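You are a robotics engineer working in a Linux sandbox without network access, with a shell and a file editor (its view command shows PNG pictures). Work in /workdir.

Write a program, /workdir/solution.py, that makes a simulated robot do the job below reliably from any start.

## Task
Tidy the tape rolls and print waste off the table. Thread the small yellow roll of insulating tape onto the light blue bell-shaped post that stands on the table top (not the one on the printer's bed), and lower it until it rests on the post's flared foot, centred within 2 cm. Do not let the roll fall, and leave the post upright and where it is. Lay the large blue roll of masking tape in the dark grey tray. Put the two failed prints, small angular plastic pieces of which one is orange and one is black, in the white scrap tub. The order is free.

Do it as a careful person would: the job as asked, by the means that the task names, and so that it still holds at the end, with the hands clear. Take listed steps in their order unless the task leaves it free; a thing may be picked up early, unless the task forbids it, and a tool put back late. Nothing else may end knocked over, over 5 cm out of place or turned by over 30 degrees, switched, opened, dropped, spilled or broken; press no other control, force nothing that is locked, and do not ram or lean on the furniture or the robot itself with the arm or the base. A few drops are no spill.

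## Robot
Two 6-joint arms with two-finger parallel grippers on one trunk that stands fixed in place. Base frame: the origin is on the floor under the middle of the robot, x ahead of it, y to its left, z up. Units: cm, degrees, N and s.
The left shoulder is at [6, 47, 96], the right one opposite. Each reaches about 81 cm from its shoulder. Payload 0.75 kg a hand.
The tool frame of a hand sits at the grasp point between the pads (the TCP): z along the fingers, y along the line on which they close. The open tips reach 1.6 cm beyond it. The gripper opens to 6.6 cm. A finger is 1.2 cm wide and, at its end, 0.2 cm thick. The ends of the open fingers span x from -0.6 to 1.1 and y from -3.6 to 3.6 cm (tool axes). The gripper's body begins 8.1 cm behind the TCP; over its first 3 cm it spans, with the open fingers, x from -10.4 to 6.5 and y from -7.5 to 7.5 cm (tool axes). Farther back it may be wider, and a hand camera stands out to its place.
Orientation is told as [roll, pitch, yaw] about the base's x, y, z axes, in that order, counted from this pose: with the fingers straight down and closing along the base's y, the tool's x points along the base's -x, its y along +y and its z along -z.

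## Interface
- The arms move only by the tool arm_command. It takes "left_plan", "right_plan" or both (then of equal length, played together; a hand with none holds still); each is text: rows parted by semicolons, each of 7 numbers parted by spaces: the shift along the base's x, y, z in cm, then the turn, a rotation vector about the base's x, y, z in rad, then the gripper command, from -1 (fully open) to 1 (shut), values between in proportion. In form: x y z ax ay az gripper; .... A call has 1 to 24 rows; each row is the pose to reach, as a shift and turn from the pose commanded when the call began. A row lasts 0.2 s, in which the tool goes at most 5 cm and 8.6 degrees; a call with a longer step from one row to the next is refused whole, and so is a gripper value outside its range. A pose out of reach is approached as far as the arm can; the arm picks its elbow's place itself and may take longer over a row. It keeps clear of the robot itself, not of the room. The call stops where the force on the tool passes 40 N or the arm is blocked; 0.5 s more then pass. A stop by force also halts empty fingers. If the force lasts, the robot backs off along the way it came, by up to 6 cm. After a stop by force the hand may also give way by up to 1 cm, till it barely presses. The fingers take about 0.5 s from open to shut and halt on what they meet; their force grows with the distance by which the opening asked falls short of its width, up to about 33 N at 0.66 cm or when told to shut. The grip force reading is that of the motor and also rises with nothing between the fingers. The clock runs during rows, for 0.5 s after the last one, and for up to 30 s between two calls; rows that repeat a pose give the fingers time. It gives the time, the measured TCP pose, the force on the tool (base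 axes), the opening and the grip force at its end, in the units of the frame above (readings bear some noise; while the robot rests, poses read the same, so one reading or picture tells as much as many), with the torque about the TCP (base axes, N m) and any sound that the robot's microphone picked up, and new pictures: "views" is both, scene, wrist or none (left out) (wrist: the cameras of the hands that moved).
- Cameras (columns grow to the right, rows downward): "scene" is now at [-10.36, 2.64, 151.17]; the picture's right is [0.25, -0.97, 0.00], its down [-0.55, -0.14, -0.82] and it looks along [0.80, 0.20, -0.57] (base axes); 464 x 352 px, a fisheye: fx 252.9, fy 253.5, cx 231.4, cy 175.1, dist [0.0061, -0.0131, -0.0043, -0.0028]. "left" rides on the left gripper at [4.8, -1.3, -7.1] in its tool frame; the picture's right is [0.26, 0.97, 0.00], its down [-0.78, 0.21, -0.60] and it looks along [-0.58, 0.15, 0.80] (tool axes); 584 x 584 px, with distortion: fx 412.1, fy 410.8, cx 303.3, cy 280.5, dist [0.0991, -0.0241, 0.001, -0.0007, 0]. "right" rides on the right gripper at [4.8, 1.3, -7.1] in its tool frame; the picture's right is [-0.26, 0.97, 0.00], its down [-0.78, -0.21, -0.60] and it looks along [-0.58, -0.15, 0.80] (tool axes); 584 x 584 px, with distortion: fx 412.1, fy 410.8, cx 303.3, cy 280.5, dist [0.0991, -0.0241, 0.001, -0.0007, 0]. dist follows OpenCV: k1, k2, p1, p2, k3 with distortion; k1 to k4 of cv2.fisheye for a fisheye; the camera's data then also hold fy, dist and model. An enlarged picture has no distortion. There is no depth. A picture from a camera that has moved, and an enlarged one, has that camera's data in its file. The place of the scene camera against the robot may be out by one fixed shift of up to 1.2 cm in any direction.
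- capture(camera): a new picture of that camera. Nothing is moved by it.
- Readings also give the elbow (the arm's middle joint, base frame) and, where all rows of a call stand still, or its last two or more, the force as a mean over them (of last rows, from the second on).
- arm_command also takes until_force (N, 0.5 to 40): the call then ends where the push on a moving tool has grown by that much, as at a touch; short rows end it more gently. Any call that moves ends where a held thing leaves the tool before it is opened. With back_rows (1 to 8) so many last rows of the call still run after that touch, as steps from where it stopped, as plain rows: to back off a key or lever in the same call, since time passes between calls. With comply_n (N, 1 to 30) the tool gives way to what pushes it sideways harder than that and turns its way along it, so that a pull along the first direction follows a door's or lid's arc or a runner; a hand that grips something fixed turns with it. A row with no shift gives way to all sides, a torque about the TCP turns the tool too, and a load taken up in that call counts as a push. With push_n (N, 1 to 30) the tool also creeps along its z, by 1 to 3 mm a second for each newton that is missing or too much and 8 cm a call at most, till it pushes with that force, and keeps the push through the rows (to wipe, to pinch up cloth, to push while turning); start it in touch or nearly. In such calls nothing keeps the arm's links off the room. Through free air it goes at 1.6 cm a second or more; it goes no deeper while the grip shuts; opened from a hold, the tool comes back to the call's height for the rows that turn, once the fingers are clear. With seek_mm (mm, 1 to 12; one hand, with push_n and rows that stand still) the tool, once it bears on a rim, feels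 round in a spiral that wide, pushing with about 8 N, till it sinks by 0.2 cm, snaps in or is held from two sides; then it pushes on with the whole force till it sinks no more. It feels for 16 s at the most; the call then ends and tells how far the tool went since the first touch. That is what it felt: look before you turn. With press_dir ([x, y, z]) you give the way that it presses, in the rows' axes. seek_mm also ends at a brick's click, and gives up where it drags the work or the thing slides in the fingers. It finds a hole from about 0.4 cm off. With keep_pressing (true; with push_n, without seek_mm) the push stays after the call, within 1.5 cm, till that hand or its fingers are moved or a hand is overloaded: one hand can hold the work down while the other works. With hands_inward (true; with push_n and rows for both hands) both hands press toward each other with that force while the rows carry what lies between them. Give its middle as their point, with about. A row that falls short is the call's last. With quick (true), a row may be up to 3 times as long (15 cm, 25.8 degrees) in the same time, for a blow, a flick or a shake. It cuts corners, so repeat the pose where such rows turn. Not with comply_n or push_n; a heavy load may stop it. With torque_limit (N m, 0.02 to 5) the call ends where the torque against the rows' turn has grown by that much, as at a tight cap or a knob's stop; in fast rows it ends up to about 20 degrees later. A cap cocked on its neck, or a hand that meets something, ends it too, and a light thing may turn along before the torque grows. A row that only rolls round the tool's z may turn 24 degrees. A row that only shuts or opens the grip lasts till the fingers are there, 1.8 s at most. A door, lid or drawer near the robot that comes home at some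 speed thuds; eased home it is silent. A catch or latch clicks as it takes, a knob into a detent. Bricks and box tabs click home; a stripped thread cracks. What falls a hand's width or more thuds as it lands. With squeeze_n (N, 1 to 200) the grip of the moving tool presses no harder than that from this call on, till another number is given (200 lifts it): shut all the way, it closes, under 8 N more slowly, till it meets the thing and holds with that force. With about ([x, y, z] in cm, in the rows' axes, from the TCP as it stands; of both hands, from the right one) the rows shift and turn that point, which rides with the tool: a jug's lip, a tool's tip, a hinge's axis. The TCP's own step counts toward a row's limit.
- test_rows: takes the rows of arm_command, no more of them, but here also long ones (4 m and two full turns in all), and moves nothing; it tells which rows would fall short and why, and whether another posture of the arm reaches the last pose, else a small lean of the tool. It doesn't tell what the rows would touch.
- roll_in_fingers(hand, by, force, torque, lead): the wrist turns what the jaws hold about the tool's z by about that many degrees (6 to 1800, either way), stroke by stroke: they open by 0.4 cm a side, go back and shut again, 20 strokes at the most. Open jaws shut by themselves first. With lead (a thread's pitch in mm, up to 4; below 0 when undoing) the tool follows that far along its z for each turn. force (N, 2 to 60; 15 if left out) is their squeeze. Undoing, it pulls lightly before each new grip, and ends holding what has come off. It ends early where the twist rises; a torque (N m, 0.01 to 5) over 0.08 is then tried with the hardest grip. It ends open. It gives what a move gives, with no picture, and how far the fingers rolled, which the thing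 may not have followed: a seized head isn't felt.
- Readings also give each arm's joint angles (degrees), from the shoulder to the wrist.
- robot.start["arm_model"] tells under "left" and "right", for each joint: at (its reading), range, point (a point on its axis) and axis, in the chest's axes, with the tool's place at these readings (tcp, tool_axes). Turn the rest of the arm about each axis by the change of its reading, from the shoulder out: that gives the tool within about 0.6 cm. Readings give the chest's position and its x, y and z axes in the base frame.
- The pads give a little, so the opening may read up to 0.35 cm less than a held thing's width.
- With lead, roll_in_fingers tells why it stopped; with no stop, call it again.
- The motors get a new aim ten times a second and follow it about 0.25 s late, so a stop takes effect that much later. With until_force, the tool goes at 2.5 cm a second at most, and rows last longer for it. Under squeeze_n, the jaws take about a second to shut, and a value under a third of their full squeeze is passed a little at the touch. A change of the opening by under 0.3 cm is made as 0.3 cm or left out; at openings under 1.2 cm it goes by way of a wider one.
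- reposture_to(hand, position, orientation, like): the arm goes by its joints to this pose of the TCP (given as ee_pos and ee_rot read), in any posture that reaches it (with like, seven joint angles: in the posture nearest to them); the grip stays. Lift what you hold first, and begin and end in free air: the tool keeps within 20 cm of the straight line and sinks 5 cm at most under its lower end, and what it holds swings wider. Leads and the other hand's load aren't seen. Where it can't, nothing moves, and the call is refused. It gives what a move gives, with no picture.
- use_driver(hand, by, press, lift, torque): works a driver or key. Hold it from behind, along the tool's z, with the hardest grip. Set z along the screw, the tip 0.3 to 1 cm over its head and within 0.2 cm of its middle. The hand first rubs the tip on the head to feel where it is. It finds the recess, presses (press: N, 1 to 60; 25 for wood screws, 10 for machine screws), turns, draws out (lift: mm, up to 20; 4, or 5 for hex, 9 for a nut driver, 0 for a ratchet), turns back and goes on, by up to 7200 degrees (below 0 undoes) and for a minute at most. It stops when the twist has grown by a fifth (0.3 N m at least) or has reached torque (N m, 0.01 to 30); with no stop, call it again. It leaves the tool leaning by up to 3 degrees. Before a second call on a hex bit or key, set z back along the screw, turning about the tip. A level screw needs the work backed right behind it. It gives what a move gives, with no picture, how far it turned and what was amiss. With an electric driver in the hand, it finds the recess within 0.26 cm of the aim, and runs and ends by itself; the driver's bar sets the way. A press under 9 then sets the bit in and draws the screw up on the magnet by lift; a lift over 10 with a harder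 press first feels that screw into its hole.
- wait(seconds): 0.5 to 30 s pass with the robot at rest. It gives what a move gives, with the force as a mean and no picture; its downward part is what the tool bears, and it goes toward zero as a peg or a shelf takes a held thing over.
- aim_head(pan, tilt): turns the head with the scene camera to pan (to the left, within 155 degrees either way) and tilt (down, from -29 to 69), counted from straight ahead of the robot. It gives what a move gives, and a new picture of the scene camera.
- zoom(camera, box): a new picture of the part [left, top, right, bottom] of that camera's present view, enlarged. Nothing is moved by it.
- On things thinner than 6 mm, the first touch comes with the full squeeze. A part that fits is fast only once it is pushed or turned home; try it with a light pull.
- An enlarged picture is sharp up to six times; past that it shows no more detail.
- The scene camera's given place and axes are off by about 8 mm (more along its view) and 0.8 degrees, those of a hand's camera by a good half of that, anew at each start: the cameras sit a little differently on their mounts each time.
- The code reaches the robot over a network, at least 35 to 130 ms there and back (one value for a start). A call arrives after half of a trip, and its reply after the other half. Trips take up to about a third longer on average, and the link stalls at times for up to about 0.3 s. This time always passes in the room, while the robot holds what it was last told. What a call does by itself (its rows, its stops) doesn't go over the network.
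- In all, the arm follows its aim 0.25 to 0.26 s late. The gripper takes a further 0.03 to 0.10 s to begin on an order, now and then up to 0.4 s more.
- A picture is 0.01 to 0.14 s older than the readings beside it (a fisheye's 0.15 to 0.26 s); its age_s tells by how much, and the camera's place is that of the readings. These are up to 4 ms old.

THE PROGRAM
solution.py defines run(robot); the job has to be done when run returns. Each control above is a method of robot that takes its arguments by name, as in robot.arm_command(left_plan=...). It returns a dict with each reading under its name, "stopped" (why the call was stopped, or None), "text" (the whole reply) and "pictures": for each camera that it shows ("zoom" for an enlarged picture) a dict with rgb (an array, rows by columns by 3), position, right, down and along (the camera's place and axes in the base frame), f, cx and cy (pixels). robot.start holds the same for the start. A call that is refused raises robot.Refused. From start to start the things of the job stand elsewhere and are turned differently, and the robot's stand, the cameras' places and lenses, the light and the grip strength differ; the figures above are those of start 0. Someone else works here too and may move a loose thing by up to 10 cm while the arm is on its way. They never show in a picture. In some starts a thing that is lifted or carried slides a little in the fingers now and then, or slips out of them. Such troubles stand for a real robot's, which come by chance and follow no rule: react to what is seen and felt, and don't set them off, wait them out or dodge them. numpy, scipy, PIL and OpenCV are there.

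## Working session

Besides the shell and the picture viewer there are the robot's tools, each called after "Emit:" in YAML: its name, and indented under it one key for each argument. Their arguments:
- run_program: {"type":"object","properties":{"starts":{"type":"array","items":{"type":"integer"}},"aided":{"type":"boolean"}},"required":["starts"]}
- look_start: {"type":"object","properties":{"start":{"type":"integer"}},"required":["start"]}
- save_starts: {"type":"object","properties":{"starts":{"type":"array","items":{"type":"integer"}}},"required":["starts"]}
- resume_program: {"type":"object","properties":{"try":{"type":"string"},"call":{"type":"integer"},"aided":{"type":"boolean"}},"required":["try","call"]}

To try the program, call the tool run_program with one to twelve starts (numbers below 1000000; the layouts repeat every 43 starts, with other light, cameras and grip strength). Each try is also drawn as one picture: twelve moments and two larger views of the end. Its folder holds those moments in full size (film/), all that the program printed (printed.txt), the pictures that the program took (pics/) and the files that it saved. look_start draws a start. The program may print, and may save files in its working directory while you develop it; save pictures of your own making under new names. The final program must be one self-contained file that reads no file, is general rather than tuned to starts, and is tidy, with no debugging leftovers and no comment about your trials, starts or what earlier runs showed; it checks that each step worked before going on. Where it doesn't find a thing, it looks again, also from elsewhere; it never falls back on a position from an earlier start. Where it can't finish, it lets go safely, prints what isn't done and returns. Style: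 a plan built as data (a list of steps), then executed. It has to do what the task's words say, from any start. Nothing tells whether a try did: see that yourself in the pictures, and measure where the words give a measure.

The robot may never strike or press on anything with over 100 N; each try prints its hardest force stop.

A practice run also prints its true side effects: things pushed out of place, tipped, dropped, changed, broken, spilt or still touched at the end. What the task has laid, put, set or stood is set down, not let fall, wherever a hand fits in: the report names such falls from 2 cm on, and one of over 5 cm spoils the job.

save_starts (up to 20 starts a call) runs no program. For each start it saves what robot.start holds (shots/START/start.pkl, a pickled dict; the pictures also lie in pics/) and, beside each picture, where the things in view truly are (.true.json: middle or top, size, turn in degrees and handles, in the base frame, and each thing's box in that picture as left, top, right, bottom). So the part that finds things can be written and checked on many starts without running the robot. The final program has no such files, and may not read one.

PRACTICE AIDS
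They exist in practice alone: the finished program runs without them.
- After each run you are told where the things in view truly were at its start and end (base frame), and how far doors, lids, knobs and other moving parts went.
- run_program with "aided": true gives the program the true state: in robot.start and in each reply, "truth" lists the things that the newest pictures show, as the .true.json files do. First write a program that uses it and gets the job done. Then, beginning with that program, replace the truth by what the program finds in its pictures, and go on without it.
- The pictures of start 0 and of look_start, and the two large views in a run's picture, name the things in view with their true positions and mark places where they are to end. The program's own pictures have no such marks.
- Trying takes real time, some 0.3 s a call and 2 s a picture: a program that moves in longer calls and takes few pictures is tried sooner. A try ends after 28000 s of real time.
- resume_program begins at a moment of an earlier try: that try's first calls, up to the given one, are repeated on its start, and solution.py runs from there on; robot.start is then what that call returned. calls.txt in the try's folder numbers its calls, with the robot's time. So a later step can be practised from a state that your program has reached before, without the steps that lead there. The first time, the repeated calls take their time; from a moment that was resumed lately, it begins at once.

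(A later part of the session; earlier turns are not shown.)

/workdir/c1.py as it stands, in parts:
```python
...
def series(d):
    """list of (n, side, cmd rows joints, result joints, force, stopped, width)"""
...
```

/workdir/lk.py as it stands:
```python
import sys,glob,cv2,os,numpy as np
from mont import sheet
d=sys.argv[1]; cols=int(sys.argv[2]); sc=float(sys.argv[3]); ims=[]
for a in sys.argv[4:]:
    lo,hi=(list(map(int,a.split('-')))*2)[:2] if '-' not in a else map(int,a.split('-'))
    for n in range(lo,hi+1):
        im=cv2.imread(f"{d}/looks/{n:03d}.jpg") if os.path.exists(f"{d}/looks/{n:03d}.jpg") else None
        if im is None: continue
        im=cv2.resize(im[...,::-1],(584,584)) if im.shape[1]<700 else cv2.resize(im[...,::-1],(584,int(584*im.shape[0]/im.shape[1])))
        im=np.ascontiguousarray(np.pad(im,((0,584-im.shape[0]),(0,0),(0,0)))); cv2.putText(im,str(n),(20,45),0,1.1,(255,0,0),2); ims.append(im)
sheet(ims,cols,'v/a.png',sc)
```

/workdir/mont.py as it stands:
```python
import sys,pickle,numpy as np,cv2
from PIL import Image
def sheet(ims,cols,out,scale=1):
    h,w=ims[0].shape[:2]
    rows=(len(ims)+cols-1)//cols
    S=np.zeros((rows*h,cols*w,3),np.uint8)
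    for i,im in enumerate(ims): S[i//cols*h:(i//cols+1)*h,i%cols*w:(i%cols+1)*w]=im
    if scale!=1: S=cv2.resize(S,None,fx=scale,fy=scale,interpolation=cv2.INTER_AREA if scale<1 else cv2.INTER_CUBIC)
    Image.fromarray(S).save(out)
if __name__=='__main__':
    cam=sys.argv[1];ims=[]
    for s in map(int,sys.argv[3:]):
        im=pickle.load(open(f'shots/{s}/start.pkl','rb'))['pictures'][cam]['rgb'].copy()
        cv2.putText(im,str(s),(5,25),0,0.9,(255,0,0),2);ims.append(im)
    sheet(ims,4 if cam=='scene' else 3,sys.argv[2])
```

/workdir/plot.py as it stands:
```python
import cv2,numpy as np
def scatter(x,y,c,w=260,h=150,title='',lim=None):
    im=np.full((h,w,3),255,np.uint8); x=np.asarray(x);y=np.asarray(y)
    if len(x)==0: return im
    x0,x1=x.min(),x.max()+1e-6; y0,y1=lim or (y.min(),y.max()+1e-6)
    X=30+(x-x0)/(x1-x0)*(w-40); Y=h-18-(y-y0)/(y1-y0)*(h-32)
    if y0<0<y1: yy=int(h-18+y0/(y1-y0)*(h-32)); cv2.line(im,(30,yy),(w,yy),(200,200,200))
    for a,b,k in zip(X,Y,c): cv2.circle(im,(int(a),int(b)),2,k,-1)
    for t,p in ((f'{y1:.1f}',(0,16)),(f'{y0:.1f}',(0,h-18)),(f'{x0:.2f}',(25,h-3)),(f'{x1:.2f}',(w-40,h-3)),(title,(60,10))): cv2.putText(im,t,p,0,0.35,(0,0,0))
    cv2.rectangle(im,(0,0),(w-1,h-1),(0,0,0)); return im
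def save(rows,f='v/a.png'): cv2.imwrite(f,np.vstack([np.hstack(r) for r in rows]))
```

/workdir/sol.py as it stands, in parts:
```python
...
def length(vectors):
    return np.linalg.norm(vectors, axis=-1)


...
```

```bash
cd /workdir; tail -qn1 runs/016_*/log.txt; cut -c1-165 runs/016_start218/log.txt | sed -n '1,135p'
```

```text
463 end real 1403s cpu 328s
350 end real 2241s cpu 612s
336 end real 1497s cpu 543s
417 end real 915s cpu 141s
  6   look h 
  6    search post True 1.00 [46.0 -19.7 90.2] yaw -0
  6    search masking tape True 1.00 [41.4 21.7 90.1] yaw -0
  6    search insulating tape True 0.93 [42.3 1.7 90.1] yaw 0
  6    search orange print True 0.99 [38.9 -30.7 90.1] yaw -90
  6    search tub True 1.00 [58.0 -32.1 90.1] yaw 0
  6    search tray False 0.55 
  6    search black print True 0.98 [44.1 -41.1 90.1] yaw -124
  6 advance orange print
  6 grasp left orange print 1112.1 [3.4 45.0 -1.5]
  6 grasp right orange print 0.3 [0.6 4.9 -0.2]
  6 inspect right tub
  7   travel r [53.4 -33.3 107.6] err [0.01 -0.03 0.05] 0.1deg q [16 36 42 -0 96 0] w 6.60
  8   look r fing+0.98/5 tub+1.00/0
  8 inspect right orange print
  9   travel r [36.7 -31.8 105.4] err [-0.04 -0.13 0.06] 0.4deg q [26 8 84 -1 88 -0] w 6.60
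 10   look r fing+0.98/2 post+0.99/16 oran+1.00/2 tub+1.00/1 blac+0.96/1
 10 grasp right orange print 0.4 [0.4 3.9 -0.5]
 11   travel r [38.7 -29.1 97.1] err [0.00 0.08 0.11] 0.4deg q [30 13 93 -3 69 38] w 6.60
 12    search orange print False 0.00 
 12   look r fing+0.98/1 oran NO0.00/0 tub+0.99/0 oran NO0.00/0
 13    search orange print True 0.98 [31.3 -31.5 90.0] yaw -92
 13   look h post+1.00/2 oran NO0.00/0 tub+1.00/1 blac+1.00/1 oran NO0.00/0
 13 TROUBLE the way to the orange print has changed
 13 recover left
 13   grip 6.6 -> 6.60
 13 recover right
 13   grip 6.6 -> 6.60
 17   look h post+1.00/2 mask+1.00/1 insu+0.88/20 oran+0.98/3 tub+1.00/0 blac+0.98/2
 17    search tray False 0.59 
 17 advance orange print
 17 grasp left orange print 981.1 [3.1 45.0 -1.5]
 17 grasp right orange print 0.4 [1.0 5.5 1.1]
 17 inspect right tub
 18   travel r [53.4 -33.2 107.5] err [-0.07 0.07 0.11] 0.1deg q [17 35 42 -1 95 6] w 6.60
 19   look r fing+0.98/1 tub+1.00/3
 19 inspect right orange print
 20   travel r [29.2 -32.9 105.2] err [-0.07 -0.11 0.08] 0.6deg q [31 -6 98 -1 86 6] w 6.60
 21   look r fing+1.00/1 post+1.00/3 oran+0.99/2 tub+1.00/1 blac+0.95/2
 21 grasp right orange print 0.4 [0.6 5.4 1.4]
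 22   travel r [31.3 -30.1 97.1] err [-0.01 0.13 0.21] 0.4deg q [36 0 108 -5 66 47] w 6.60
 23   look r fing+1.00/1 oran+0.99/2 tub+1.00/0 blac+0.90/2
 24   grip 2.8 -> 2.81
 25   slide r [31.7 -30.2 93.2] err [0.07 0.04 0.13] 0.3deg q [35 4 112 -5 58 47] w 2.81
 26   look r oran+0.94/1
 27   grip 0.0 -> 0.96
 28   slide r [31.8 -30.2 97.3] err [0.10 -0.04 0.14] 0.4deg q [35 1 107 -5 66 46] w 0.96
 29   look r oran+0.98/0 inhand [0.85 -1.25 3.16] up [-0.10 0.01 -1.00] relerr [0.15 0.12 0.00]
 29 placing right orange print 0.2 [0.3 0.3 1.7 25.5 6.6 16.6 0.3]
 30   travel r [55.9 -31.9 102.4] err [-0.06 -0.08 0.10] 0.1deg q [16 41 42 2 90 -2] w 0.96
 31   look r oran+0.98/0 tub+0.90/2 inhand [0.85 -1.26 3.16] up [-0.09 0.01 -1.00] relerr [0.10 -0.06 -0.12]
 32   look h oran+1.00/2 post+1.00/2 tub+0.78/0 blac+0.98/2 inhand [0.87 -1.26 3.07] up [-0.09 0.02 -1.00] relerr [0.08 -0.08 0.03]
 33   slide r [56.6 -31.6 99.5] err [0.04 0.04 0.18] 0.0deg q [16 43 44 2 86 -2] w 0.94
 34   look r oran+0.98/0 tub+0.74/0 inhand [0.86 -1.23 3.11] up [-0.08 0.01 -1.00] relerr [0.06 0.00 -0.07]
 35   slide r [57.3 -31.2 96.8] err [-0.04 0.10 0.12] 0.0deg q [16 45 46 2 82 -2] w 0.94
 36   look r oran+0.96/0 inhand [0.87 -1.23 3.14] up [-0.08 0.01 -1.00] relerr [0.06 -0.04 -0.07]
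 37   slide r [57.9 -30.9 94.4] err [0.02 0.18 0.55] 0.5deg q [17 47 47 2 79 -2] w 0.94
 38   look r oran+0.98/0 inhand [0.86 -1.24 3.10] up [-0.08 0.01 -1.00] relerr [0.07 -0.07 -0.09]
 39   grip 2.0 -> 1.93
 40   slide r [57.3 -31.2 96.8] err [-0.04 -0.15 0.19] 0.2deg q [16 45 47 1 81 -2] w 1.95
 41   slide r [56.6 -31.5 99.6] err [0.00 0.00 0.23] 0.2deg q [16 43 44 1 86 -2] w 1.95
 42   slide r [55.9 -31.9 102.4] err [0.04 -0.07 0.18] 0.2deg q [16 42 41 1 90 -2] w 1.95
 43   grip 6.6 -> 6.60
 44   in tub orange print False
 44 inspect right orange print
 45   travel r [53.3 -33.4 107.9] err [-0.05 -0.02 -0.19] 0.7deg q [16 35 42 -1 96 6] w 6.60
 46   look r fing+0.98/1 oran+1.00/1 tub+1.00/4
 50   look h post+1.00/2 mask+1.00/1 insu+0.86/19 tub+1.00/1 blac+0.98/2
 50    search tray False 0.56 
 50 advance orange print
 50 grasp left orange print 1448.3 [3.5 45.0 -1.5]
 50 grasp right orange print 11.0 [0.7 9.0 1.5]
 50 grasp left orange print 843.9 [3.7 45.0 -1.5]
 50 grasp right orange print 10.7 [0.4 9.0 0.3]
 50 grasp left orange print 600.2 [2.6 30.7 1.5]
 50 grasp left orange print 843.8 [3.4 45.0 -1.5]
 50 grasp right orange print 10.9 [0.4 9.0 -1.1]
 50 grasp right orange print 0.3 [1.0 4.8 -0.8]
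 50 inspect right tub
 51   travel r [53.1 -33.0 107.6] err [0.08 -0.03 0.04] 0.2deg q [17 35 42 -1 95 6] w 6.60
 52   look r fing+0.98/1 oran+1.00/1 tub+1.00/3
 52 inspect right orange print
 53   travel r [53.3 -33.5 108.0] err [0.02 -0.04 0.26] 0.4deg q [16 35 42 -1 95 6] w 6.60
 54   look r fing+0.97/1 oran+0.99/0 tub+1.00/2
 54 grasp right orange print 10.7 [0.5 8.3 0.4]
 55   travel r [57.3 -30.9 99.0] err [0.01 0.02 0.03] 0.2deg q [17 43 45 -0 82 1] w 6.60
 56   look r fing+0.96/1 oran+0.99/0
 57   grip 2.8 -> 2.81
 58   slide r [57.8 -30.7 95.0] err [0.10 0.06 0.06] 0.2deg q [17 45 50 -0 75 1] w 2.81
 59   look r oran+0.96/1
 60   grip 0.0 -> 0.96
 61   slide r [57.9 -30.5 99.1] err [0.03 0.09 -0.04] 0.2deg q [17 45 43 -0 82 1] w 0.96
 62   look r oran+0.97/1 inhand [0.81 -1.28 3.12] up [-0.09 0.01 -1.00] relerr [0.05 -0.03 -0.04]
 62 placing right orange print 0.2 [0.2 0.3 1.7 23.0 6.3 18.3 0.3]
 63   travel r [55.7 -31.5 102.5] err [-0.01 -0.00 0.43] 0.4deg q [16 41 41 1 90 3] w 0.96
 64   look r oran+0.99/0 tub+0.87/1 inhand [0.84 -1.27 3.13] up [-0.09 0.01 -1.00] relerr [0.05 -0.07 -0.08]
 65   look h oran+1.00/3 post+1.00/2 tub+0.88/1 blac+0.97/2 inhand [0.86 -1.27 3.03] up [-0.12 0.02 -0.99] relerr [0.05 -0.07 0.04]
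 66   slide r [56.5 -31.2 99.6] err [-0.03 0.01 0.03] 0.4deg q [16 43 45 1 85 3] w 0.96
 67   look r oran+0.97/0 tub+0.78/1 inhand [0.87 -1.26 3.09] up [-0.12 0.01 -0.99] relerr [0.07 0.02 -0.04]
 68   slide r [57.2 -31.0 96.9] err [-0.06 -0.00 0.02] 0.4deg q [17 45 47 1 81 3] w 0.96
 69   look r oran+0.99/0 inhand [0.87 -1.26 3.11] up [-0.12 0.01 -0.99] relerr [0.07 -0.01 -0.07]
 70   slide r [57.8 -30.7 94.5] err [0.02 -0.00 0.56] 0.9deg q [17 46 48 1 78 2] w 0.96
 71   look r oran+0.89/0 inhand [0.84 -1.27 3.13] up [-0.12 0.01 -0.99] relerr [0.20 0.02 -0.13]
 72   grip 2.0 -> 1.95
 73   slide r [57.2 -31.0 96.9] err [-0.17 -0.12 0.13] 0.3deg q [17 44 48 1 81 2] w 1.96
 74   slide r [56.4 -31.2 99.7] err [0.01 -0.12 0.01] 0.3deg q [16 43 45 1 85 2] w 1.96
 75   slide r [55.7 -31.5 102.5] err [-0.02 -0.08 0.51] 0.6deg q [16 41 41 1 90 3] w 1.96
 76   grip 6.6 -> 6.55
 77   in tub orange print False
 77 inspect right orange print
 78   travel r [53.1 -33.4 108.1] err [-0.12 -0.23 0.07] 0.2deg q [16 35 42 -1 95 6] w 6.55
 79   look r fing+0.97/1 oran+0.98/2 tub+1.00/2
 83   look h post+1.00/2 mask+1.00/1 insu+0.87/19 tub+1.00/0 blac+0.97/2
 83    search tray False 0.57 
 83 advance orange print
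 83 grasp left orange print 1455.7 [3.1 45.0 -1.5]
 83 grasp right orange print 6.0 [0.8 6.8 0.7]
 83 grasp left orange print 855.1 [3.2 45.0 -1.5]
 83 grasp right orange print 5.7 [0.9 6.8 -0.8]
 83 grasp left orange print 596.6 [2.3 34.5 0.1]
 83 grasp left orange print 855.4 [3.3 45.0 -1.5]
 83 grasp right orange print 5.9 [0.9 6.8 0.7]
 83 grasp right orange print 0.3 [0.5 6.1 0.0]
 83 inspect right tub
 84   travel r [53.0 -32.9 107.7] err [-0.03 -0.01 0.12] 0.1deg q [17 35 42 -1 95 7] w 6.55
 85   look r fing+0.97/1 oran+0.99/1 tub+1.00/2
 85 inspect right orange print
 86   travel r [53.0 -33.6 108.2] err [0.01 -0.07 0.16] 0.2deg q [16 35 42 -1 95 6] w 6.55
 87   look r fing+0.92/1 oran+0.98/1 tub+1.00/1
 87 grasp right orange print 6.4 [0.6 6.2 -1.0]
 88   travel r [57.3 -31.0 99.1] err [-0.03 -0.05 -0.10] 0.2deg q [17 45 42 -1 85 5] w 6.55
 89   look r fing+1.00/0 oran+1.00/1
 90   grip 2.8 -> 2.75
 91   slide r [57.7 -30.8 95.1] err [0.01 0.03 0.08] 0.3deg q [17 47 47 -1 79 5] w 2.75
 92   look r oran+0.98/2
```

```bash
cd /workdir; cat > lg.sh <<'E'
#!/bin/sh
# lg.sh run from to [regex to keep]
awk -v a=$2 -v b=$3 '$1>=a && $1<=b' runs/$1/log.txt | grep -E "${4:-.}" | grep -vE "recover|grip 6.6 -> " | sed 's/deg q / /; s/ up \[[^]]*\]//; s/  */ /g' | cut -c1-${5:-150}
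E
chmod +x lg.sh; ./lg.sh 016_start218 93 470 'TROUBLE|advance|in tub|find|scout|search|placing' | head -70; python lk.py runs/016_start218 3 0.9 6 44 46; cp v/a.png v/b.png;  python - <<'E'
import cv2,numpy as np
ims=[cv2.imread(f'/workdir/runs/016_start{s}/looks/006.jpg') for s in (218,230,231)]
w=min(i.shape[1] for i in ims)
cv2.imwrite('/workdir/v/a.png',np.vstack([i[:,:w] for i in ims]))
E
```

```text
 95 placing right orange print 0.3 [0.3 0.3 1.8 28.9 5.8 7.4 0.3]
110 in tub orange print False
116 search tray False 0.61 
116 advance orange print
125 search orange print True 0.78 [61.8 -30.4 90.4] yaw 78
125 TROUBLE the way to the orange print has changed
131 search tub True 1.00 [61.2 -31.7 90.3] yaw 0
131 search tray False 0.57 
131 advance orange print
133 search orange print True 0.95 [60.7 -30.7 90.4] yaw 164
150 TROUBLE the right hand does not get to the orange print
157 search tray False 0.60 
157 advance black print
169 placing right black print 4.3 [-0.4 -0.2 3.8 17.3 21.1 11.3 0.1]
176 TROUBLE the way to the tub has changed
181 search tray False 0.55 
181 advance black print
181 placing right black print 4.1 [0.5 0.9 3.4 -26.8 15.7 -30.9 0.4]
199 in tub black print True
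203 search tray False 0.56 
203 advance masking tape
203 find tray
203 scout left tray
205 search tray False 0.35 
207 search tray True 0.97 [54.4 -10.1 90.2] yaw 2
218 placing left masking tape 1.3 [32.0 10.0 -12.6]
230 search tray False 0.55 
230 search tray False 0.59 
230 advance masking tape
230 find tray
232 search tray True 0.87 [57.7 -14.1 90.0] yaw 92
245 placing right masking tape 0.6 [1.3 1.4]
264 search tray False 0.56 
266 TROUBLE the right hand does not get to the tray
271 advance masking tape
271 placing right masking tape 1.7 [-6.3 2.3]
295 search tray True 0.74 [50.6 -15.1 90.1] yaw 95
295 TROUBLE the way to the tray has changed
298 placing right masking tape 7.3 [36.1 -9.0 11.1]
309 search tray False 0.55 
309 search tray False 0.55 
309 advance masking tape
309 find tray
316 TROUBLE the right hand has no room for the masking tape
320 advance masking tape
332 placing right masking tape 0.2 [0.5 -0.1]
356 advance insulating tape
369 placing right insulating tape 0.0 [4.5]
391 advance orange print
399 TROUBLE the orange print is not where it was
403 search orange print True 0.73 [71.5 -27.9 89.9] yaw -6
403 advance orange print
411 TROUBLE the right hand has no room for the orange print
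415 advance orange print
423 TROUBLE the right hand has no room for the orange print
427 advance orange print
435 TROUBLE the right hand has no room for the orange print
439 advance orange print
447 TROUBLE the right hand has no room for the orange print
451 advance orange print
459 TROUBLE the right hand has no room for the orange print
```

View /workdir/v/a.png

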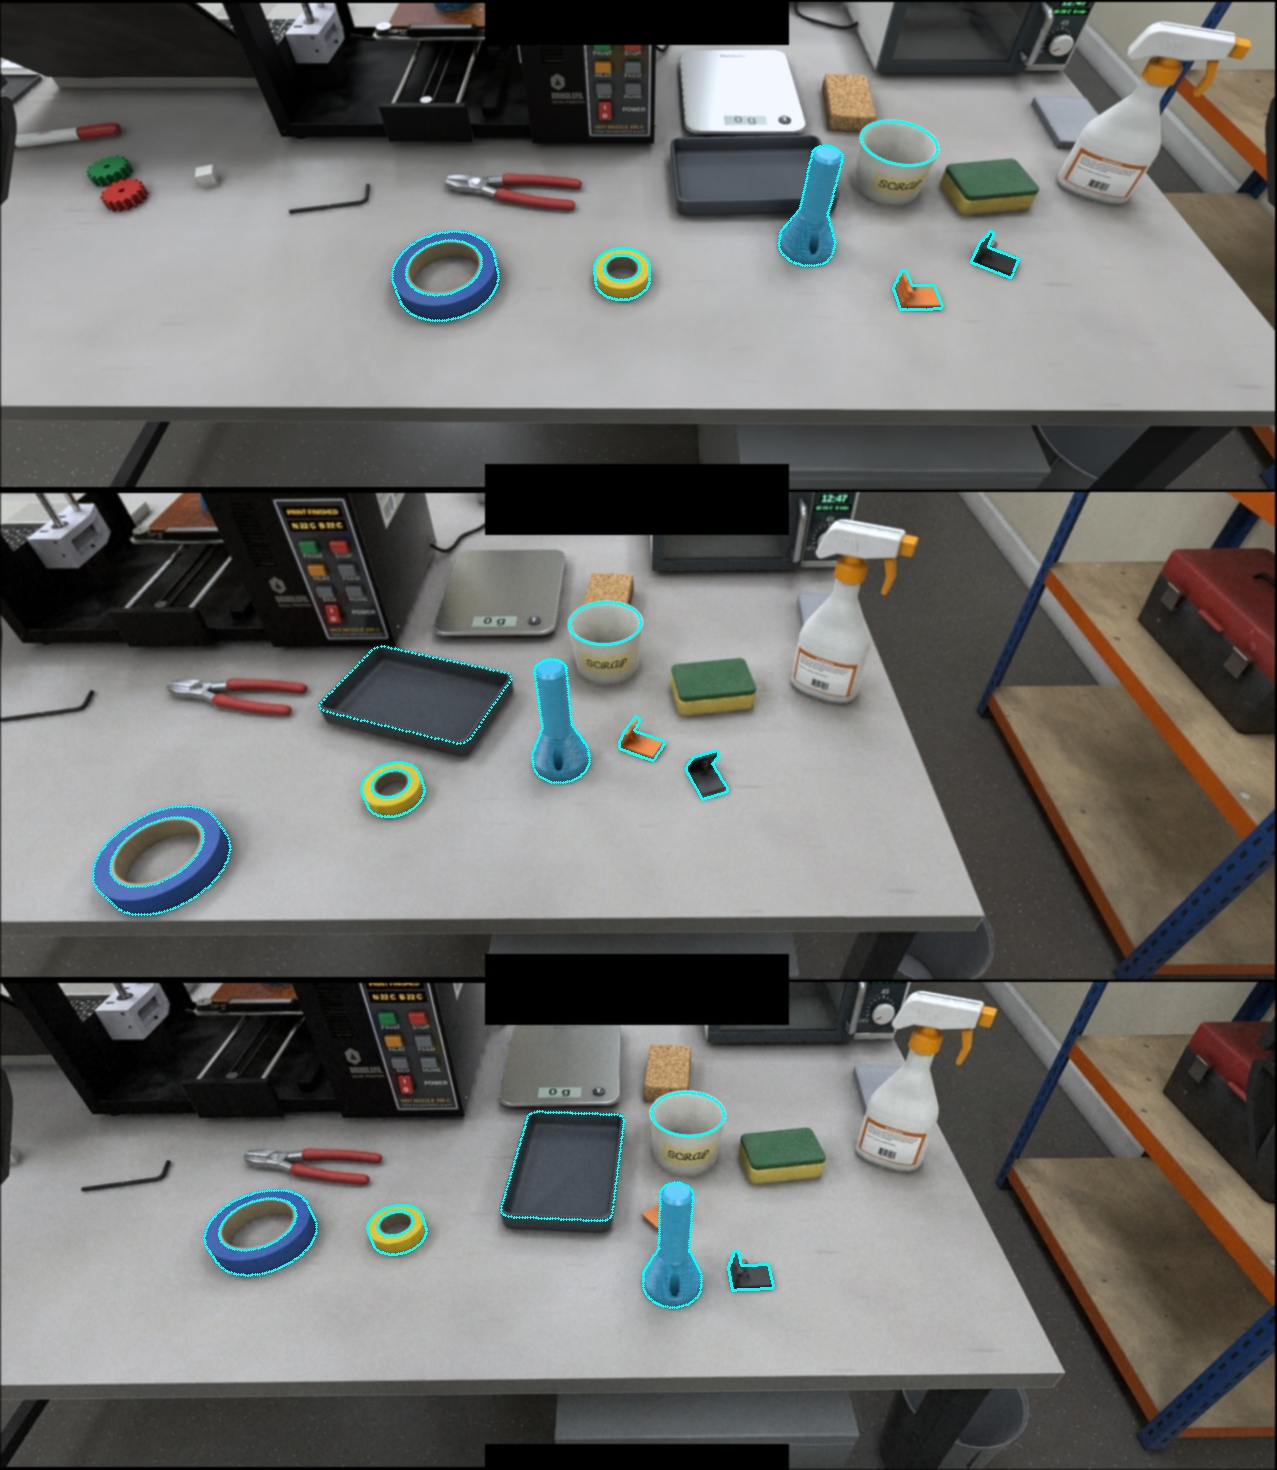

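```bash
cd /workdir; ./lg.sh 016_start230 6 22 | sed -n '9,40p'; ./lg.sh 016_start230 23 470 'TROUBLE|in tub|find|scout|search|placing' | grep -v "no room" | head -20; echo; ./lg.sh 016_start231 6 24 | sed -n '5,50p'
```

```text
 6 advance orange print
 6 grasp left orange print 30.0 [0.3 38.9 0.3]
 6 grasp right orange print 10.0 [1.9 17.7 -0.6]
 6 grasp left orange print 26.9 [0.9 39.0 1.0]
 6 grasp right orange print 3.3 [1.1 18.0 0.5]
 6 grasp left orange print 4.5 [0.4 11.2 -0.0]
 6 grasp left orange print 26.5 [1.0 39.0 1.4]
 6 grasp right orange print 2.8 [1.7 15.4 1.5]
 6 grasp right orange print 9.4 [1.4 23.8 -0.8]
 6 inspect right tub
 8 travel r [49.8 -2.6 104.9] err [-0.02 0.14 0.07] 0.2 [49 43 42 -11 59 19] w 6.60
 9 look r fing NO0.63/1 tub+0.80/3 tray+0.76/1
 9 inspect right orange print
 10 travel r [42.0 -4.9 104.0] err [-0.11 -0.10 0.24] 0.2 [49 40 43 -1 82 3] w 6.60
 11 look r fing+1.00/2 post+1.00/4 oran+0.97/9 tub+0.76/2 tray+0.98/2 blac+0.96/2
 11 grasp right orange print 6.2 [1.6 27.2 1.4]
 12 travel r [45.8 -1.7 96.1] err [0.01 -0.08 0.02] 0.2 [45 46 51 9 59 -20] w 6.60
 13 look r fing+1.00/1 post+1.00/2 oran+0.72/6 tub+0.95/1 tray+0.75/1
 14 grip 4.8 -> 4.79
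 15 slide r [46.0 -1.0 91.9] err [-0.08 -0.20 -0.09] 0.6 [45 50 52 9 55 -21] w 4.79
 16 look r post+1.00/1 oran+0.68/7 tub NO0.73/9 tray+0.66/1 blac+0.94/2
 17 grip 0.0 -> 2.91
 18 slide r [46.1 -0.9 95.7] err [-0.02 0.02 0.35] 0.4 [45 48 47 8 61 -20] w 2.91
 19 look r oran+0.94/8 post+1.00/2 tray+0.81/1 inhand [-0.74 -0.09 2.39] relerr [0.29 -0.20 -0.16]
 19 placing right orange print 3.6 [-2.2 -1.9 2.5 -11.8 47.9 -12.2 0.5]
 20 travel r [53.8 -1.1 100.7] err [-0.03 0.01 -0.33] 0.3 [46 47 48 -19 42 13] w 2.91
 21 look r oran+0.88/0 inhand [-0.73 -0.11 2.35] relerr [0.54 0.03 -0.12]
 22 look h oran+0.97/2 post+1.00/5 tub+1.00/1 tray+0.93/2 blac+0.99/2 inhand [-0.66 -0.08 2.28] relerr [0.39 -0.03 -0.15]
 28 search tub False 0.81 
 32 search tub False 0.78 
 42 in tub orange print False
 57 search orange print True 0.96 [59.8 3.1 90.5] yaw -95
 65 search orange print True 0.97 [59.7 3.4 90.5] yaw -96
 73 search orange print True 0.96 [59.7 3.5 90.4] yaw -96
 81 search orange print True 0.97 [59.7 3.6 90.4] yaw -96
 89 search orange print True 0.96 [59.7 3.6 90.4] yaw -96
105 placing left black print 5.9 [1.0 0.6 4.2 3.7 47.2 19.7 0.6]
120 in tub black print False
122 search black print False 0.46 
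124 search black print False 0.41 
126 search black print False 0.65 
130 search black print True 0.78 [79.4 -35.0 92.6] yaw -170
135 search black print True 0.91 [69.1 -27.6 90.2] yaw -15
135 search black print True 0.91 [69.1 -27.5 90.2] yaw -17
139 search black print True 0.78 [79.2 -34.8 92.6] yaw -171
144 search black print True 0.68 [87.4 -25.0 91.7] yaw 102
144 search black print True 0.68 [87.4 -25.0 91.7] yaw 102
148 search black print True 0.77 [79.2 -34.8 92.7] yaw -171

 6 search orange print False 0.57 
 6 search tub True 1.00 [59.3 -6.1 90.1] yaw -0
 6 search tray True 0.78 [55.0 9.0 90.1] yaw -4
 6 search black print True 0.98 [38.1 -12.2 90.1] yaw -87
 6 advance orange print
 6 find orange print
 6 scout left orange print
 7 travel l [38.0 47.0 120.0] err [-0.03 0.04 0.11] 0.6 [0 10 52 -0 117 -0] w 6.61
 8 look l fing+0.95/7 mask+1.00/1 insu+1.00/6
 8 search orange print False 0.00 
 9 travel l [33.7 31.0 120.0] err [-0.02 -0.01 0.08] 0.4 [-31 10 52 -1 117 2] w 6.61
 10 look l fing+0.90/3 mask+1.00/2 insu+0.63/22 tray+0.97/4
 10 search orange print True 0.69 [72.2 -4.0 90.1] yaw -96
 11 grasp left orange print 578.8 [0.3 44.9 -0.2]
 11 grasp right orange print 459.1 [1.3 45.0 1.5]
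 11 grasp left orange print 575.0 [0.4 45.0 -0.2]
 11 grasp right orange print 459.0 [1.3 45.0 1.5]
 11 grasp left orange print 5.9 [0.4 13.5 1.1]
 11 grasp left orange print 572.9 [0.5 45.0 -0.6]
 11 grasp right orange print 456.5 [1.3 45.0 1.5]
 11 grasp right orange print 7.1 [1.6 40.5 0.5]
 11 inspect right tub
 12 travel r [50.6 -11.2 106.1] err [0.13 0.04 0.15] 0.3 [40 40 41 -5 75 11] w 6.61
 13 look r fing+0.78/5 tub+1.00/1 tray NO0.68/13 oran+0.71/4
 13 inspect right orange print
 14 travel r [55.0 -10.6 106.7] err [-0.05 -0.00 0.02] 0.4 [39 41 42 -9 66 18] w 6.61
 15 look r fing NO0.66/2 tub+1.00/0 tray NO0.53/5 oran+0.68/2
 15 grasp right orange print 457.6 [1.1 45.0 1.5]
 15 TROUBLE the right hand has no room for the orange print
 19 look h post+1.00/3 mask+1.00/1 insu+0.94/19 tub+1.00/1 tray+0.80/6 blac+0.98/2 oran+0.82/5
 19 advance orange print
 19 grasp left orange print 504.3 [0.1 45.0 0.0]
 19 grasp right orange print 428.3 [0.7 45.0 1.2]
 19 grasp left orange print 500.5 [0.7 45.0 -0.2]
 19 grasp right orange print 427.5 [0.5 45.0 1.1]
 19 grasp left orange print 5.9 [2.3 1.6 -0.8]
 19 grasp left orange print 498.6 [0.6 45.0 1.3]
 19 grasp right orange print 429.1 [0.4 45.0 1.0]
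 19 grasp right orange print 3.4 [0.7 13.7 0.7]
 19 inspect right tub
 20 travel r [50.6 -11.2 106.0] err [0.09 0.12 0.35] 0.8 [39 39 42 -3 77 10] w 6.61
 21 look r fing+0.86/3 tub+1.00/0 tray NO0.44/14 oran+0.68/0
 21 inspect right orange print
 22 travel r [54.9 -10.4 106.7] err [0.01 0.03 0.27] 0.6 [39 40 42 -10 66 19] w 6.61
 23 look r fing NO0.57/0 tub+1.00/1 tray NO0.64/4 oran+0.59/1
 23 grasp right orange print 427.4 [0.8 45.0 0.9]
```

```bash
cd /workdir; ./lg.sh 016_start230 23 50 | head -40; python lk.py runs/016_start230 4 0.68 9 11 13 16 19 21 24 26 28 30 32 42
```

```text
 23 slide r [55.1 -0.1 98.0] err [-0.04 -0.03 -0.14] 0.2 [46 52 45 -19 40 13] w 2.91
 24 look r oran+0.85/0 inhand [-0.67 -0.06 2.25] relerr [0.30 0.04 -0.21]
 25 slide r [56.3 0.9 95.2] err [0.15 0.08 1.02] 1.0 [46 57 40 -19 39 14] w 2.89
 26 look r oran+0.64/7 inhand [-0.59 0.08 2.02] relerr [1.27 1.03 -0.45]
 27 slide r [57.7 1.8 92.7] err [-0.10 -0.12 -0.31] 0.6 [45 63 35 -19 40 13] w 2.89
 28 search tub False 0.81 
 28 look r tub NO0.00/24 tub NO0.49/24 inhand [-0.59 0.08 2.02] relerr [2.31 1.92 -0.44]
 29 look h post+1.00/3 tub NO0.03/3 tray+0.82/9 blac+0.99/2 tub+1.00/13 inhand [-0.60 0.08 2.03] relerr [0.80 0.50 -0.66]
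 30 slide r [57.9 2.1 95.4] err [-0.01 -0.03 -0.24] 0.4 [45 65 26 -17 46 10] w 2.89
 31 slide r [58.9 3.0 93.1] err [-0.08 -0.00 -0.36] 0.6 [45 72 17 -16 48 9] w 2.89
 32 search tub False 0.78 
 32 look r tub NO0.11/25 tub NO0.41/25 inhand [-0.60 0.08 2.03] relerr [2.24 2.28 -0.64]
 33 look h post+1.00/2 tub NO0.07/8 tray+0.83/1 blac+0.98/1 tub+1.00/10 inhand [-0.60 0.07 2.04] relerr [1.21 0.81 -0.80]
 34 slide r [58.8 3.3 95.6] err [-0.08 -0.06 -0.26] 0.3 [45 76 3 -14 56 6] w 2.89
 35 slide r [59.9 4.2 93.4] err [-0.24 -0.23 1.80] 4.3 [45 75 9 -16 48 8] w 2.89
 36 look r oran NO oran NO oran NO0.72/5 tub NO0.29/1 inhand [-0.60 0.07 2.04] relerr [1.87 2.10 -0.55]
 37 grip 3.9 -> 3.89
 38 slide r [56.6 0.9 95.1] err [-0.09 -0.02 0.02] 0.1 [46 59 37 -19 40 13] w 3.89
 39 slide r [55.4 -0.1 98.0] err [-0.02 0.04 0.13] 0.1 [46 54 41 -18 41 12] w 3.89
 40 slide r [54.2 -1.1 100.9] err [0.04 -0.03 0.08] 0.1 [46 49 44 -18 43 12] w 3.89
 42 in tub orange print False
 42 inspect right orange print
 43 travel r [48.6 -3.5 107.2] err [-0.05 -0.08 0.14] 0.2 [47 40 43 -11 61 16] w 6.60
 44 look r fing NO0.53/1 tub+0.67/13 tray+0.81/1
 45 travel r [49.3 -3.6 106.9] err [-0.08 -0.09 -0.04] 0.3 [46 41 44 -8 59 13] w 6.60
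 46 look r fing NO0.53/8 tub+0.74/4 tray NO0.71/1
 47 travel r [48.4 -2.4 106.9] err [-0.03 -0.09 -0.03] 0.2 [49 42 42 -15 61 23] w 6.60
 48 look r fing NO0.37/7 tub+0.80/7 tray+0.79/1
```

View /workdir/v/a.png

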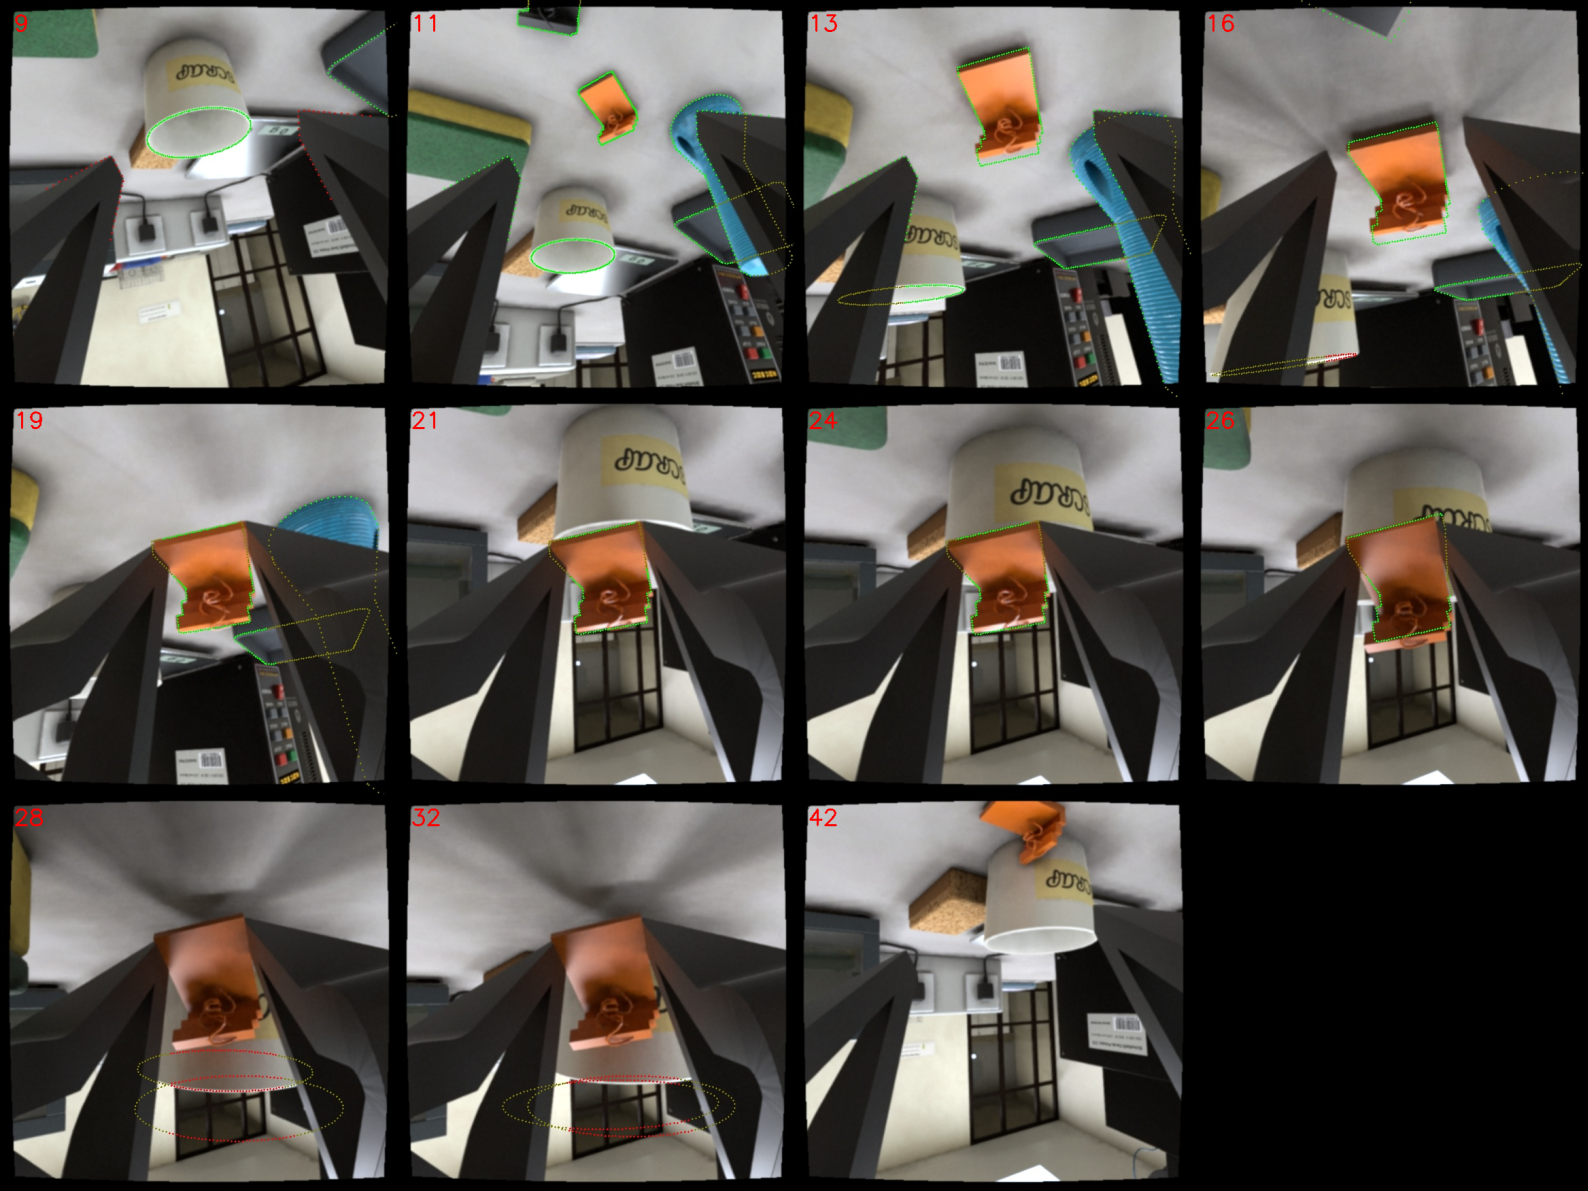

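```bash
cd /workdir; ./lg.sh 016_start249 6 125 'grasp|placing|TROUBLE|travel|slide|advance' 130 | sed -n '/advance masking/,$p' | head -50; python - <<'E'
from c1 import *
from plot import *
import glob
rows=[]
for d in sorted(glob.glob('runs/016*')):
    X=[];Y=[];C=[]
    for e in series(d):
        if e['q'][2]<70:
            X.append(e['q'][2]);Y.append(length(e['force']));C.append((0,0,255) if e['stopped'] else (0,160,0) if e['side']=='left' else (255,0,0))
    rows.append(scatter(X,Y,C,500,250,d,(0,45)))
save([rows[:2],rows[2:]])
for e in series('runs/016_start249'):
    if e['stopped']: print(e['n'],e['side'],e['q0'].round(),e['q'].round(),e['cmd'][-1].round(),e['w'])
E
```

```text
 79 advance masking tape
 79 grasp left masking tape 5.0 [0.2 40.4 0.6]
 79 grasp right masking tape 31.5 [-24.7 48.0 -0.2]
 79 grasp left masking tape 3.1 [4.7 0.1 0.0]
 79 grasp right masking tape 13.1 [16.7 48.0 0.3]
 79 grasp left masking tape 4.9 [0.8 40.5 0.8]
 79 grasp left masking tape 1.4 [5.0 26.5 0.5]
 79 grasp right masking tape 13.3 [18.8 48.0 0.3]
 79 grasp right masking tape 31.8 [-31.9 44.6 -0.3]
 80 travel l [53.9 13.0 105.6] err [-0.14 0.02 -0.10] 0.3 [-32 40 43 -10 70 22] w 6.59
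 82 travel l [38.3 20.3 105.1] err [0.06 0.00 0.10] 0.5 [-39 23 65 -1 89 -2] w 6.59
 83 grasp left masking tape 5.1 [-2.9 40.5 0.3]
 84 travel l [43.6 22.0 96.3] err [-0.12 0.08 0.25] 0.3 [-29 11 108 -23 21 27] w 6.59
 87 slide l [43.8 21.8 92.2] err [0.04 -0.03 0.18] 0.4 [-30 16 111 -32 13 37] w 3.59
 90 slide l [43.8 21.8 96.3] err [-0.08 0.11 -0.25] 0.5 [-30 12 107 -20 20 25] w 1.66
 91 placing left masking tape 1.6 [51.7 -0.1]
 93 travel l [55.1 13.9 98.7] err [-0.01 -0.12 0.09] 0.4 [-44 46 50 37 65 -73] w 1.66
 95 TROUBLE the way to the tray has changed
 98 advance masking tape
 98 placing left masking tape 3.4 [18.6 2.2]
 99 travel l [63.7 9.0 98.7] err [0.04 -0.17 0.15] 0.3 [-36 61 23 12 56 -22] w 1.66
103 TROUBLE the left arm was stopped: stopped in row 4 (left hand): the force on the tool passed its limit at 40 N (the readings a
105 TROUBLE the left arm was stopped: stopped in row 3 (left hand): the force on the tool passed its limit at 40 N (the readings a
106 slide l [63.6 8.9 98.7] err [0.02 -0.07 0.04] 0.2 [-36 60 25 12 54 -22] w 1.66
106 placing left masking tape 11.1 [48.3 11.0 19.5]
108 travel l [50.8 14.8 96.4] err [-0.06 -0.01 -0.22] 0.4 [-35 28 85 1 24 -5] w 1.66
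110 slide l [50.8 14.8 92.4] err [0.04 0.05 -0.02] 0.3 [-35 31 87 2 19 -7] w 1.66
113 slide l [50.8 14.8 96.4] err [0.02 0.12 -0.10] 0.3 [-35 28 84 2 26 -5] w 2.66
118 advance masking tape
118 grasp left masking tape 5.9 [5.6 41.0 0.3]
118 grasp right masking tape 51.9 [-41.5 44.2 -0.3]
118 grasp left masking tape 0.9 [-40.4 24.0 -0.6]
118 grasp right masking tape 6.5 [12.0 41.5 0.1]
118 grasp left masking tape 6.1 [11.6 41.1 0.4]
118 grasp left masking tape 3.9 [-48.9 0.4 -0.8]
118 grasp right masking tape 6.8 [11.2 41.5 0.1]
118 grasp right masking tape 31.0 [-6.8 46.9 -0.1]
119 travel l [53.9 12.8 105.5] err [0.05 0.06 -0.04] 0.2 [-32 41 42 -11 69 19] w 6.55
121 travel l [45.0 13.9 104.4] err [0.14 0.00 0.32] 0.8 [-39 39 42 -2 90 -2] w 6.55
122 grasp left masking tape 5.5 [6.3 41.5 0.2]
123 travel l [50.6 15.0 96.1] err [0.16 -0.01 0.07] 0.3 [-35 28 85 2 24 -7] w 6.55
102 left [-36.  61.  23.  12.  56. -22.] [-36.  60.  25.  12.  54. -22.] [-36.  56.  32.  14.  48. -25.] 1.66
104 left [-36.  61.  25.  12.  54. -22.] [-36.  60.  26.  12.  54. -22.] [-36.  57.  26.  12.  53. -23.] 1.66
135 left [-36.  61.  24.  13.  54. -23.] [-36.  60.  28.  14.  51. -24.] [-36.  57.  31.  14.  48. -25.] 1.66
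138 left [-36.  60.  25.  13.  54. -23.] [-36.  56.  25.  12.  55. -22.] [-18.  17. 101. -18.  20.  21.] 1.66
140 left [-36.  56.  25.  13.  55. -22.] [-35.  54.  29.  11.  54. -20.] [-17.  15. 103. -24.  20.  29.] 1.66
169 left [-36.  60.  26.  11.  54. -20.] [-36.  60.  29.  12.  52. -21.] [-36.  56.  32.  13.  48. -22.] 1.74
200 left [-36.  60.  24.  13.  55. -22.] [-36.  60.  27.  13.  53. -23.] [-36.  57.  31.  14.  48. -24.] 1.78
203 left [-36.  60.  25.  13.  54. -22.] [-36.  58.  26.  12.  54. -22.] [-58.  54.  39.  25.  50. -44.] 1.78
205 left [-36.  58.  26.  12.  54. -22.] [-36.  53.  26.  12.  54. -22.] [-15.  11. 104. -25.  21.  31.] 1.78
207 left [-36.  53.  26.  13.  55. -22.] [-35.  51.  30.  11.  53. -19.] [-15.  14. 104. -25.  21.  30.] 1.78
215 left [-36.  60.  26.  13.  53. -22.] [-36.  60.  29.  13.  51. -23.] [-36.  57.  31.  14.  48. -24.] 1.78
281 left [-35.  60.  26.   7.  52. -13.] [-35.  59.  29.   7.  50. -13.] [-35.  56.  32.   8.  46. -15.] 1.85
290 left [-36.  60.  25.  10.  53. -18.] [-36.  60.  28.  10.  51. -18.] [-35.  57.  31.  10.  47. -19.] 1.85
293 left [-36.  60.  26.  10.  53. -17.] [-36.  54.  26.   9.  53. -17.] [-37.  15.  90.   1.  22.  -4.] 1.85
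323 left [-36.  61.  24.  10.  54. -19.] [-36.  61.  27.  10.  51. -19.] [-35.  57.  30.  11.  48. -20.] 1.89
354 left [-34.  60.  25.   6.  53. -13.] [-34.  60.  28.   6.  51. -13.] [-35.  57.  31.   7.  47. -14.] 1.89
357 left [-34.  60.  25.   6.  53. -13.] [-34.  58.  25.   6.  53. -13.] [-32.  20.  87. -15.  24.  18.] 1.89
359 left [-34.  58.  25.   6.  54. -13.] [-34.  57.  25.   6.  54. -13.] [-34.  22.  88.  -6.  23.   5.] 1.89
361 left [-34.  57.  24.   6.  54. -13.] [-35.  53.  25.   7.  54. -13.] [-34.  22.  88.  -6.  23.   5.] 1.89
369 left [-34.  60.  25.   5.  52. -11.] [-34.  60.  28.   5.  50. -11.] [-34.  60.  31.   6.  47. -13.] 1.89
400 left [-36.  60.  25.  10.  53. -19.] [-36.  60.  29.  10.  50. -19.] [-35.  57.  31.  11.  47. -20.] 1.78
403 left [-36.  60.  25.  10.  53. -18.] [-35.  51.  25.   9.  53. -18.] [-13.   8. 103. -36.  24.  46.] 1.78
405 left [-35.  51.  25.  10.  53. -18.] [-35.  49.  30.  11.  52. -19.] [-23.  10. 108.  27.  20. -39.] 1.78
```

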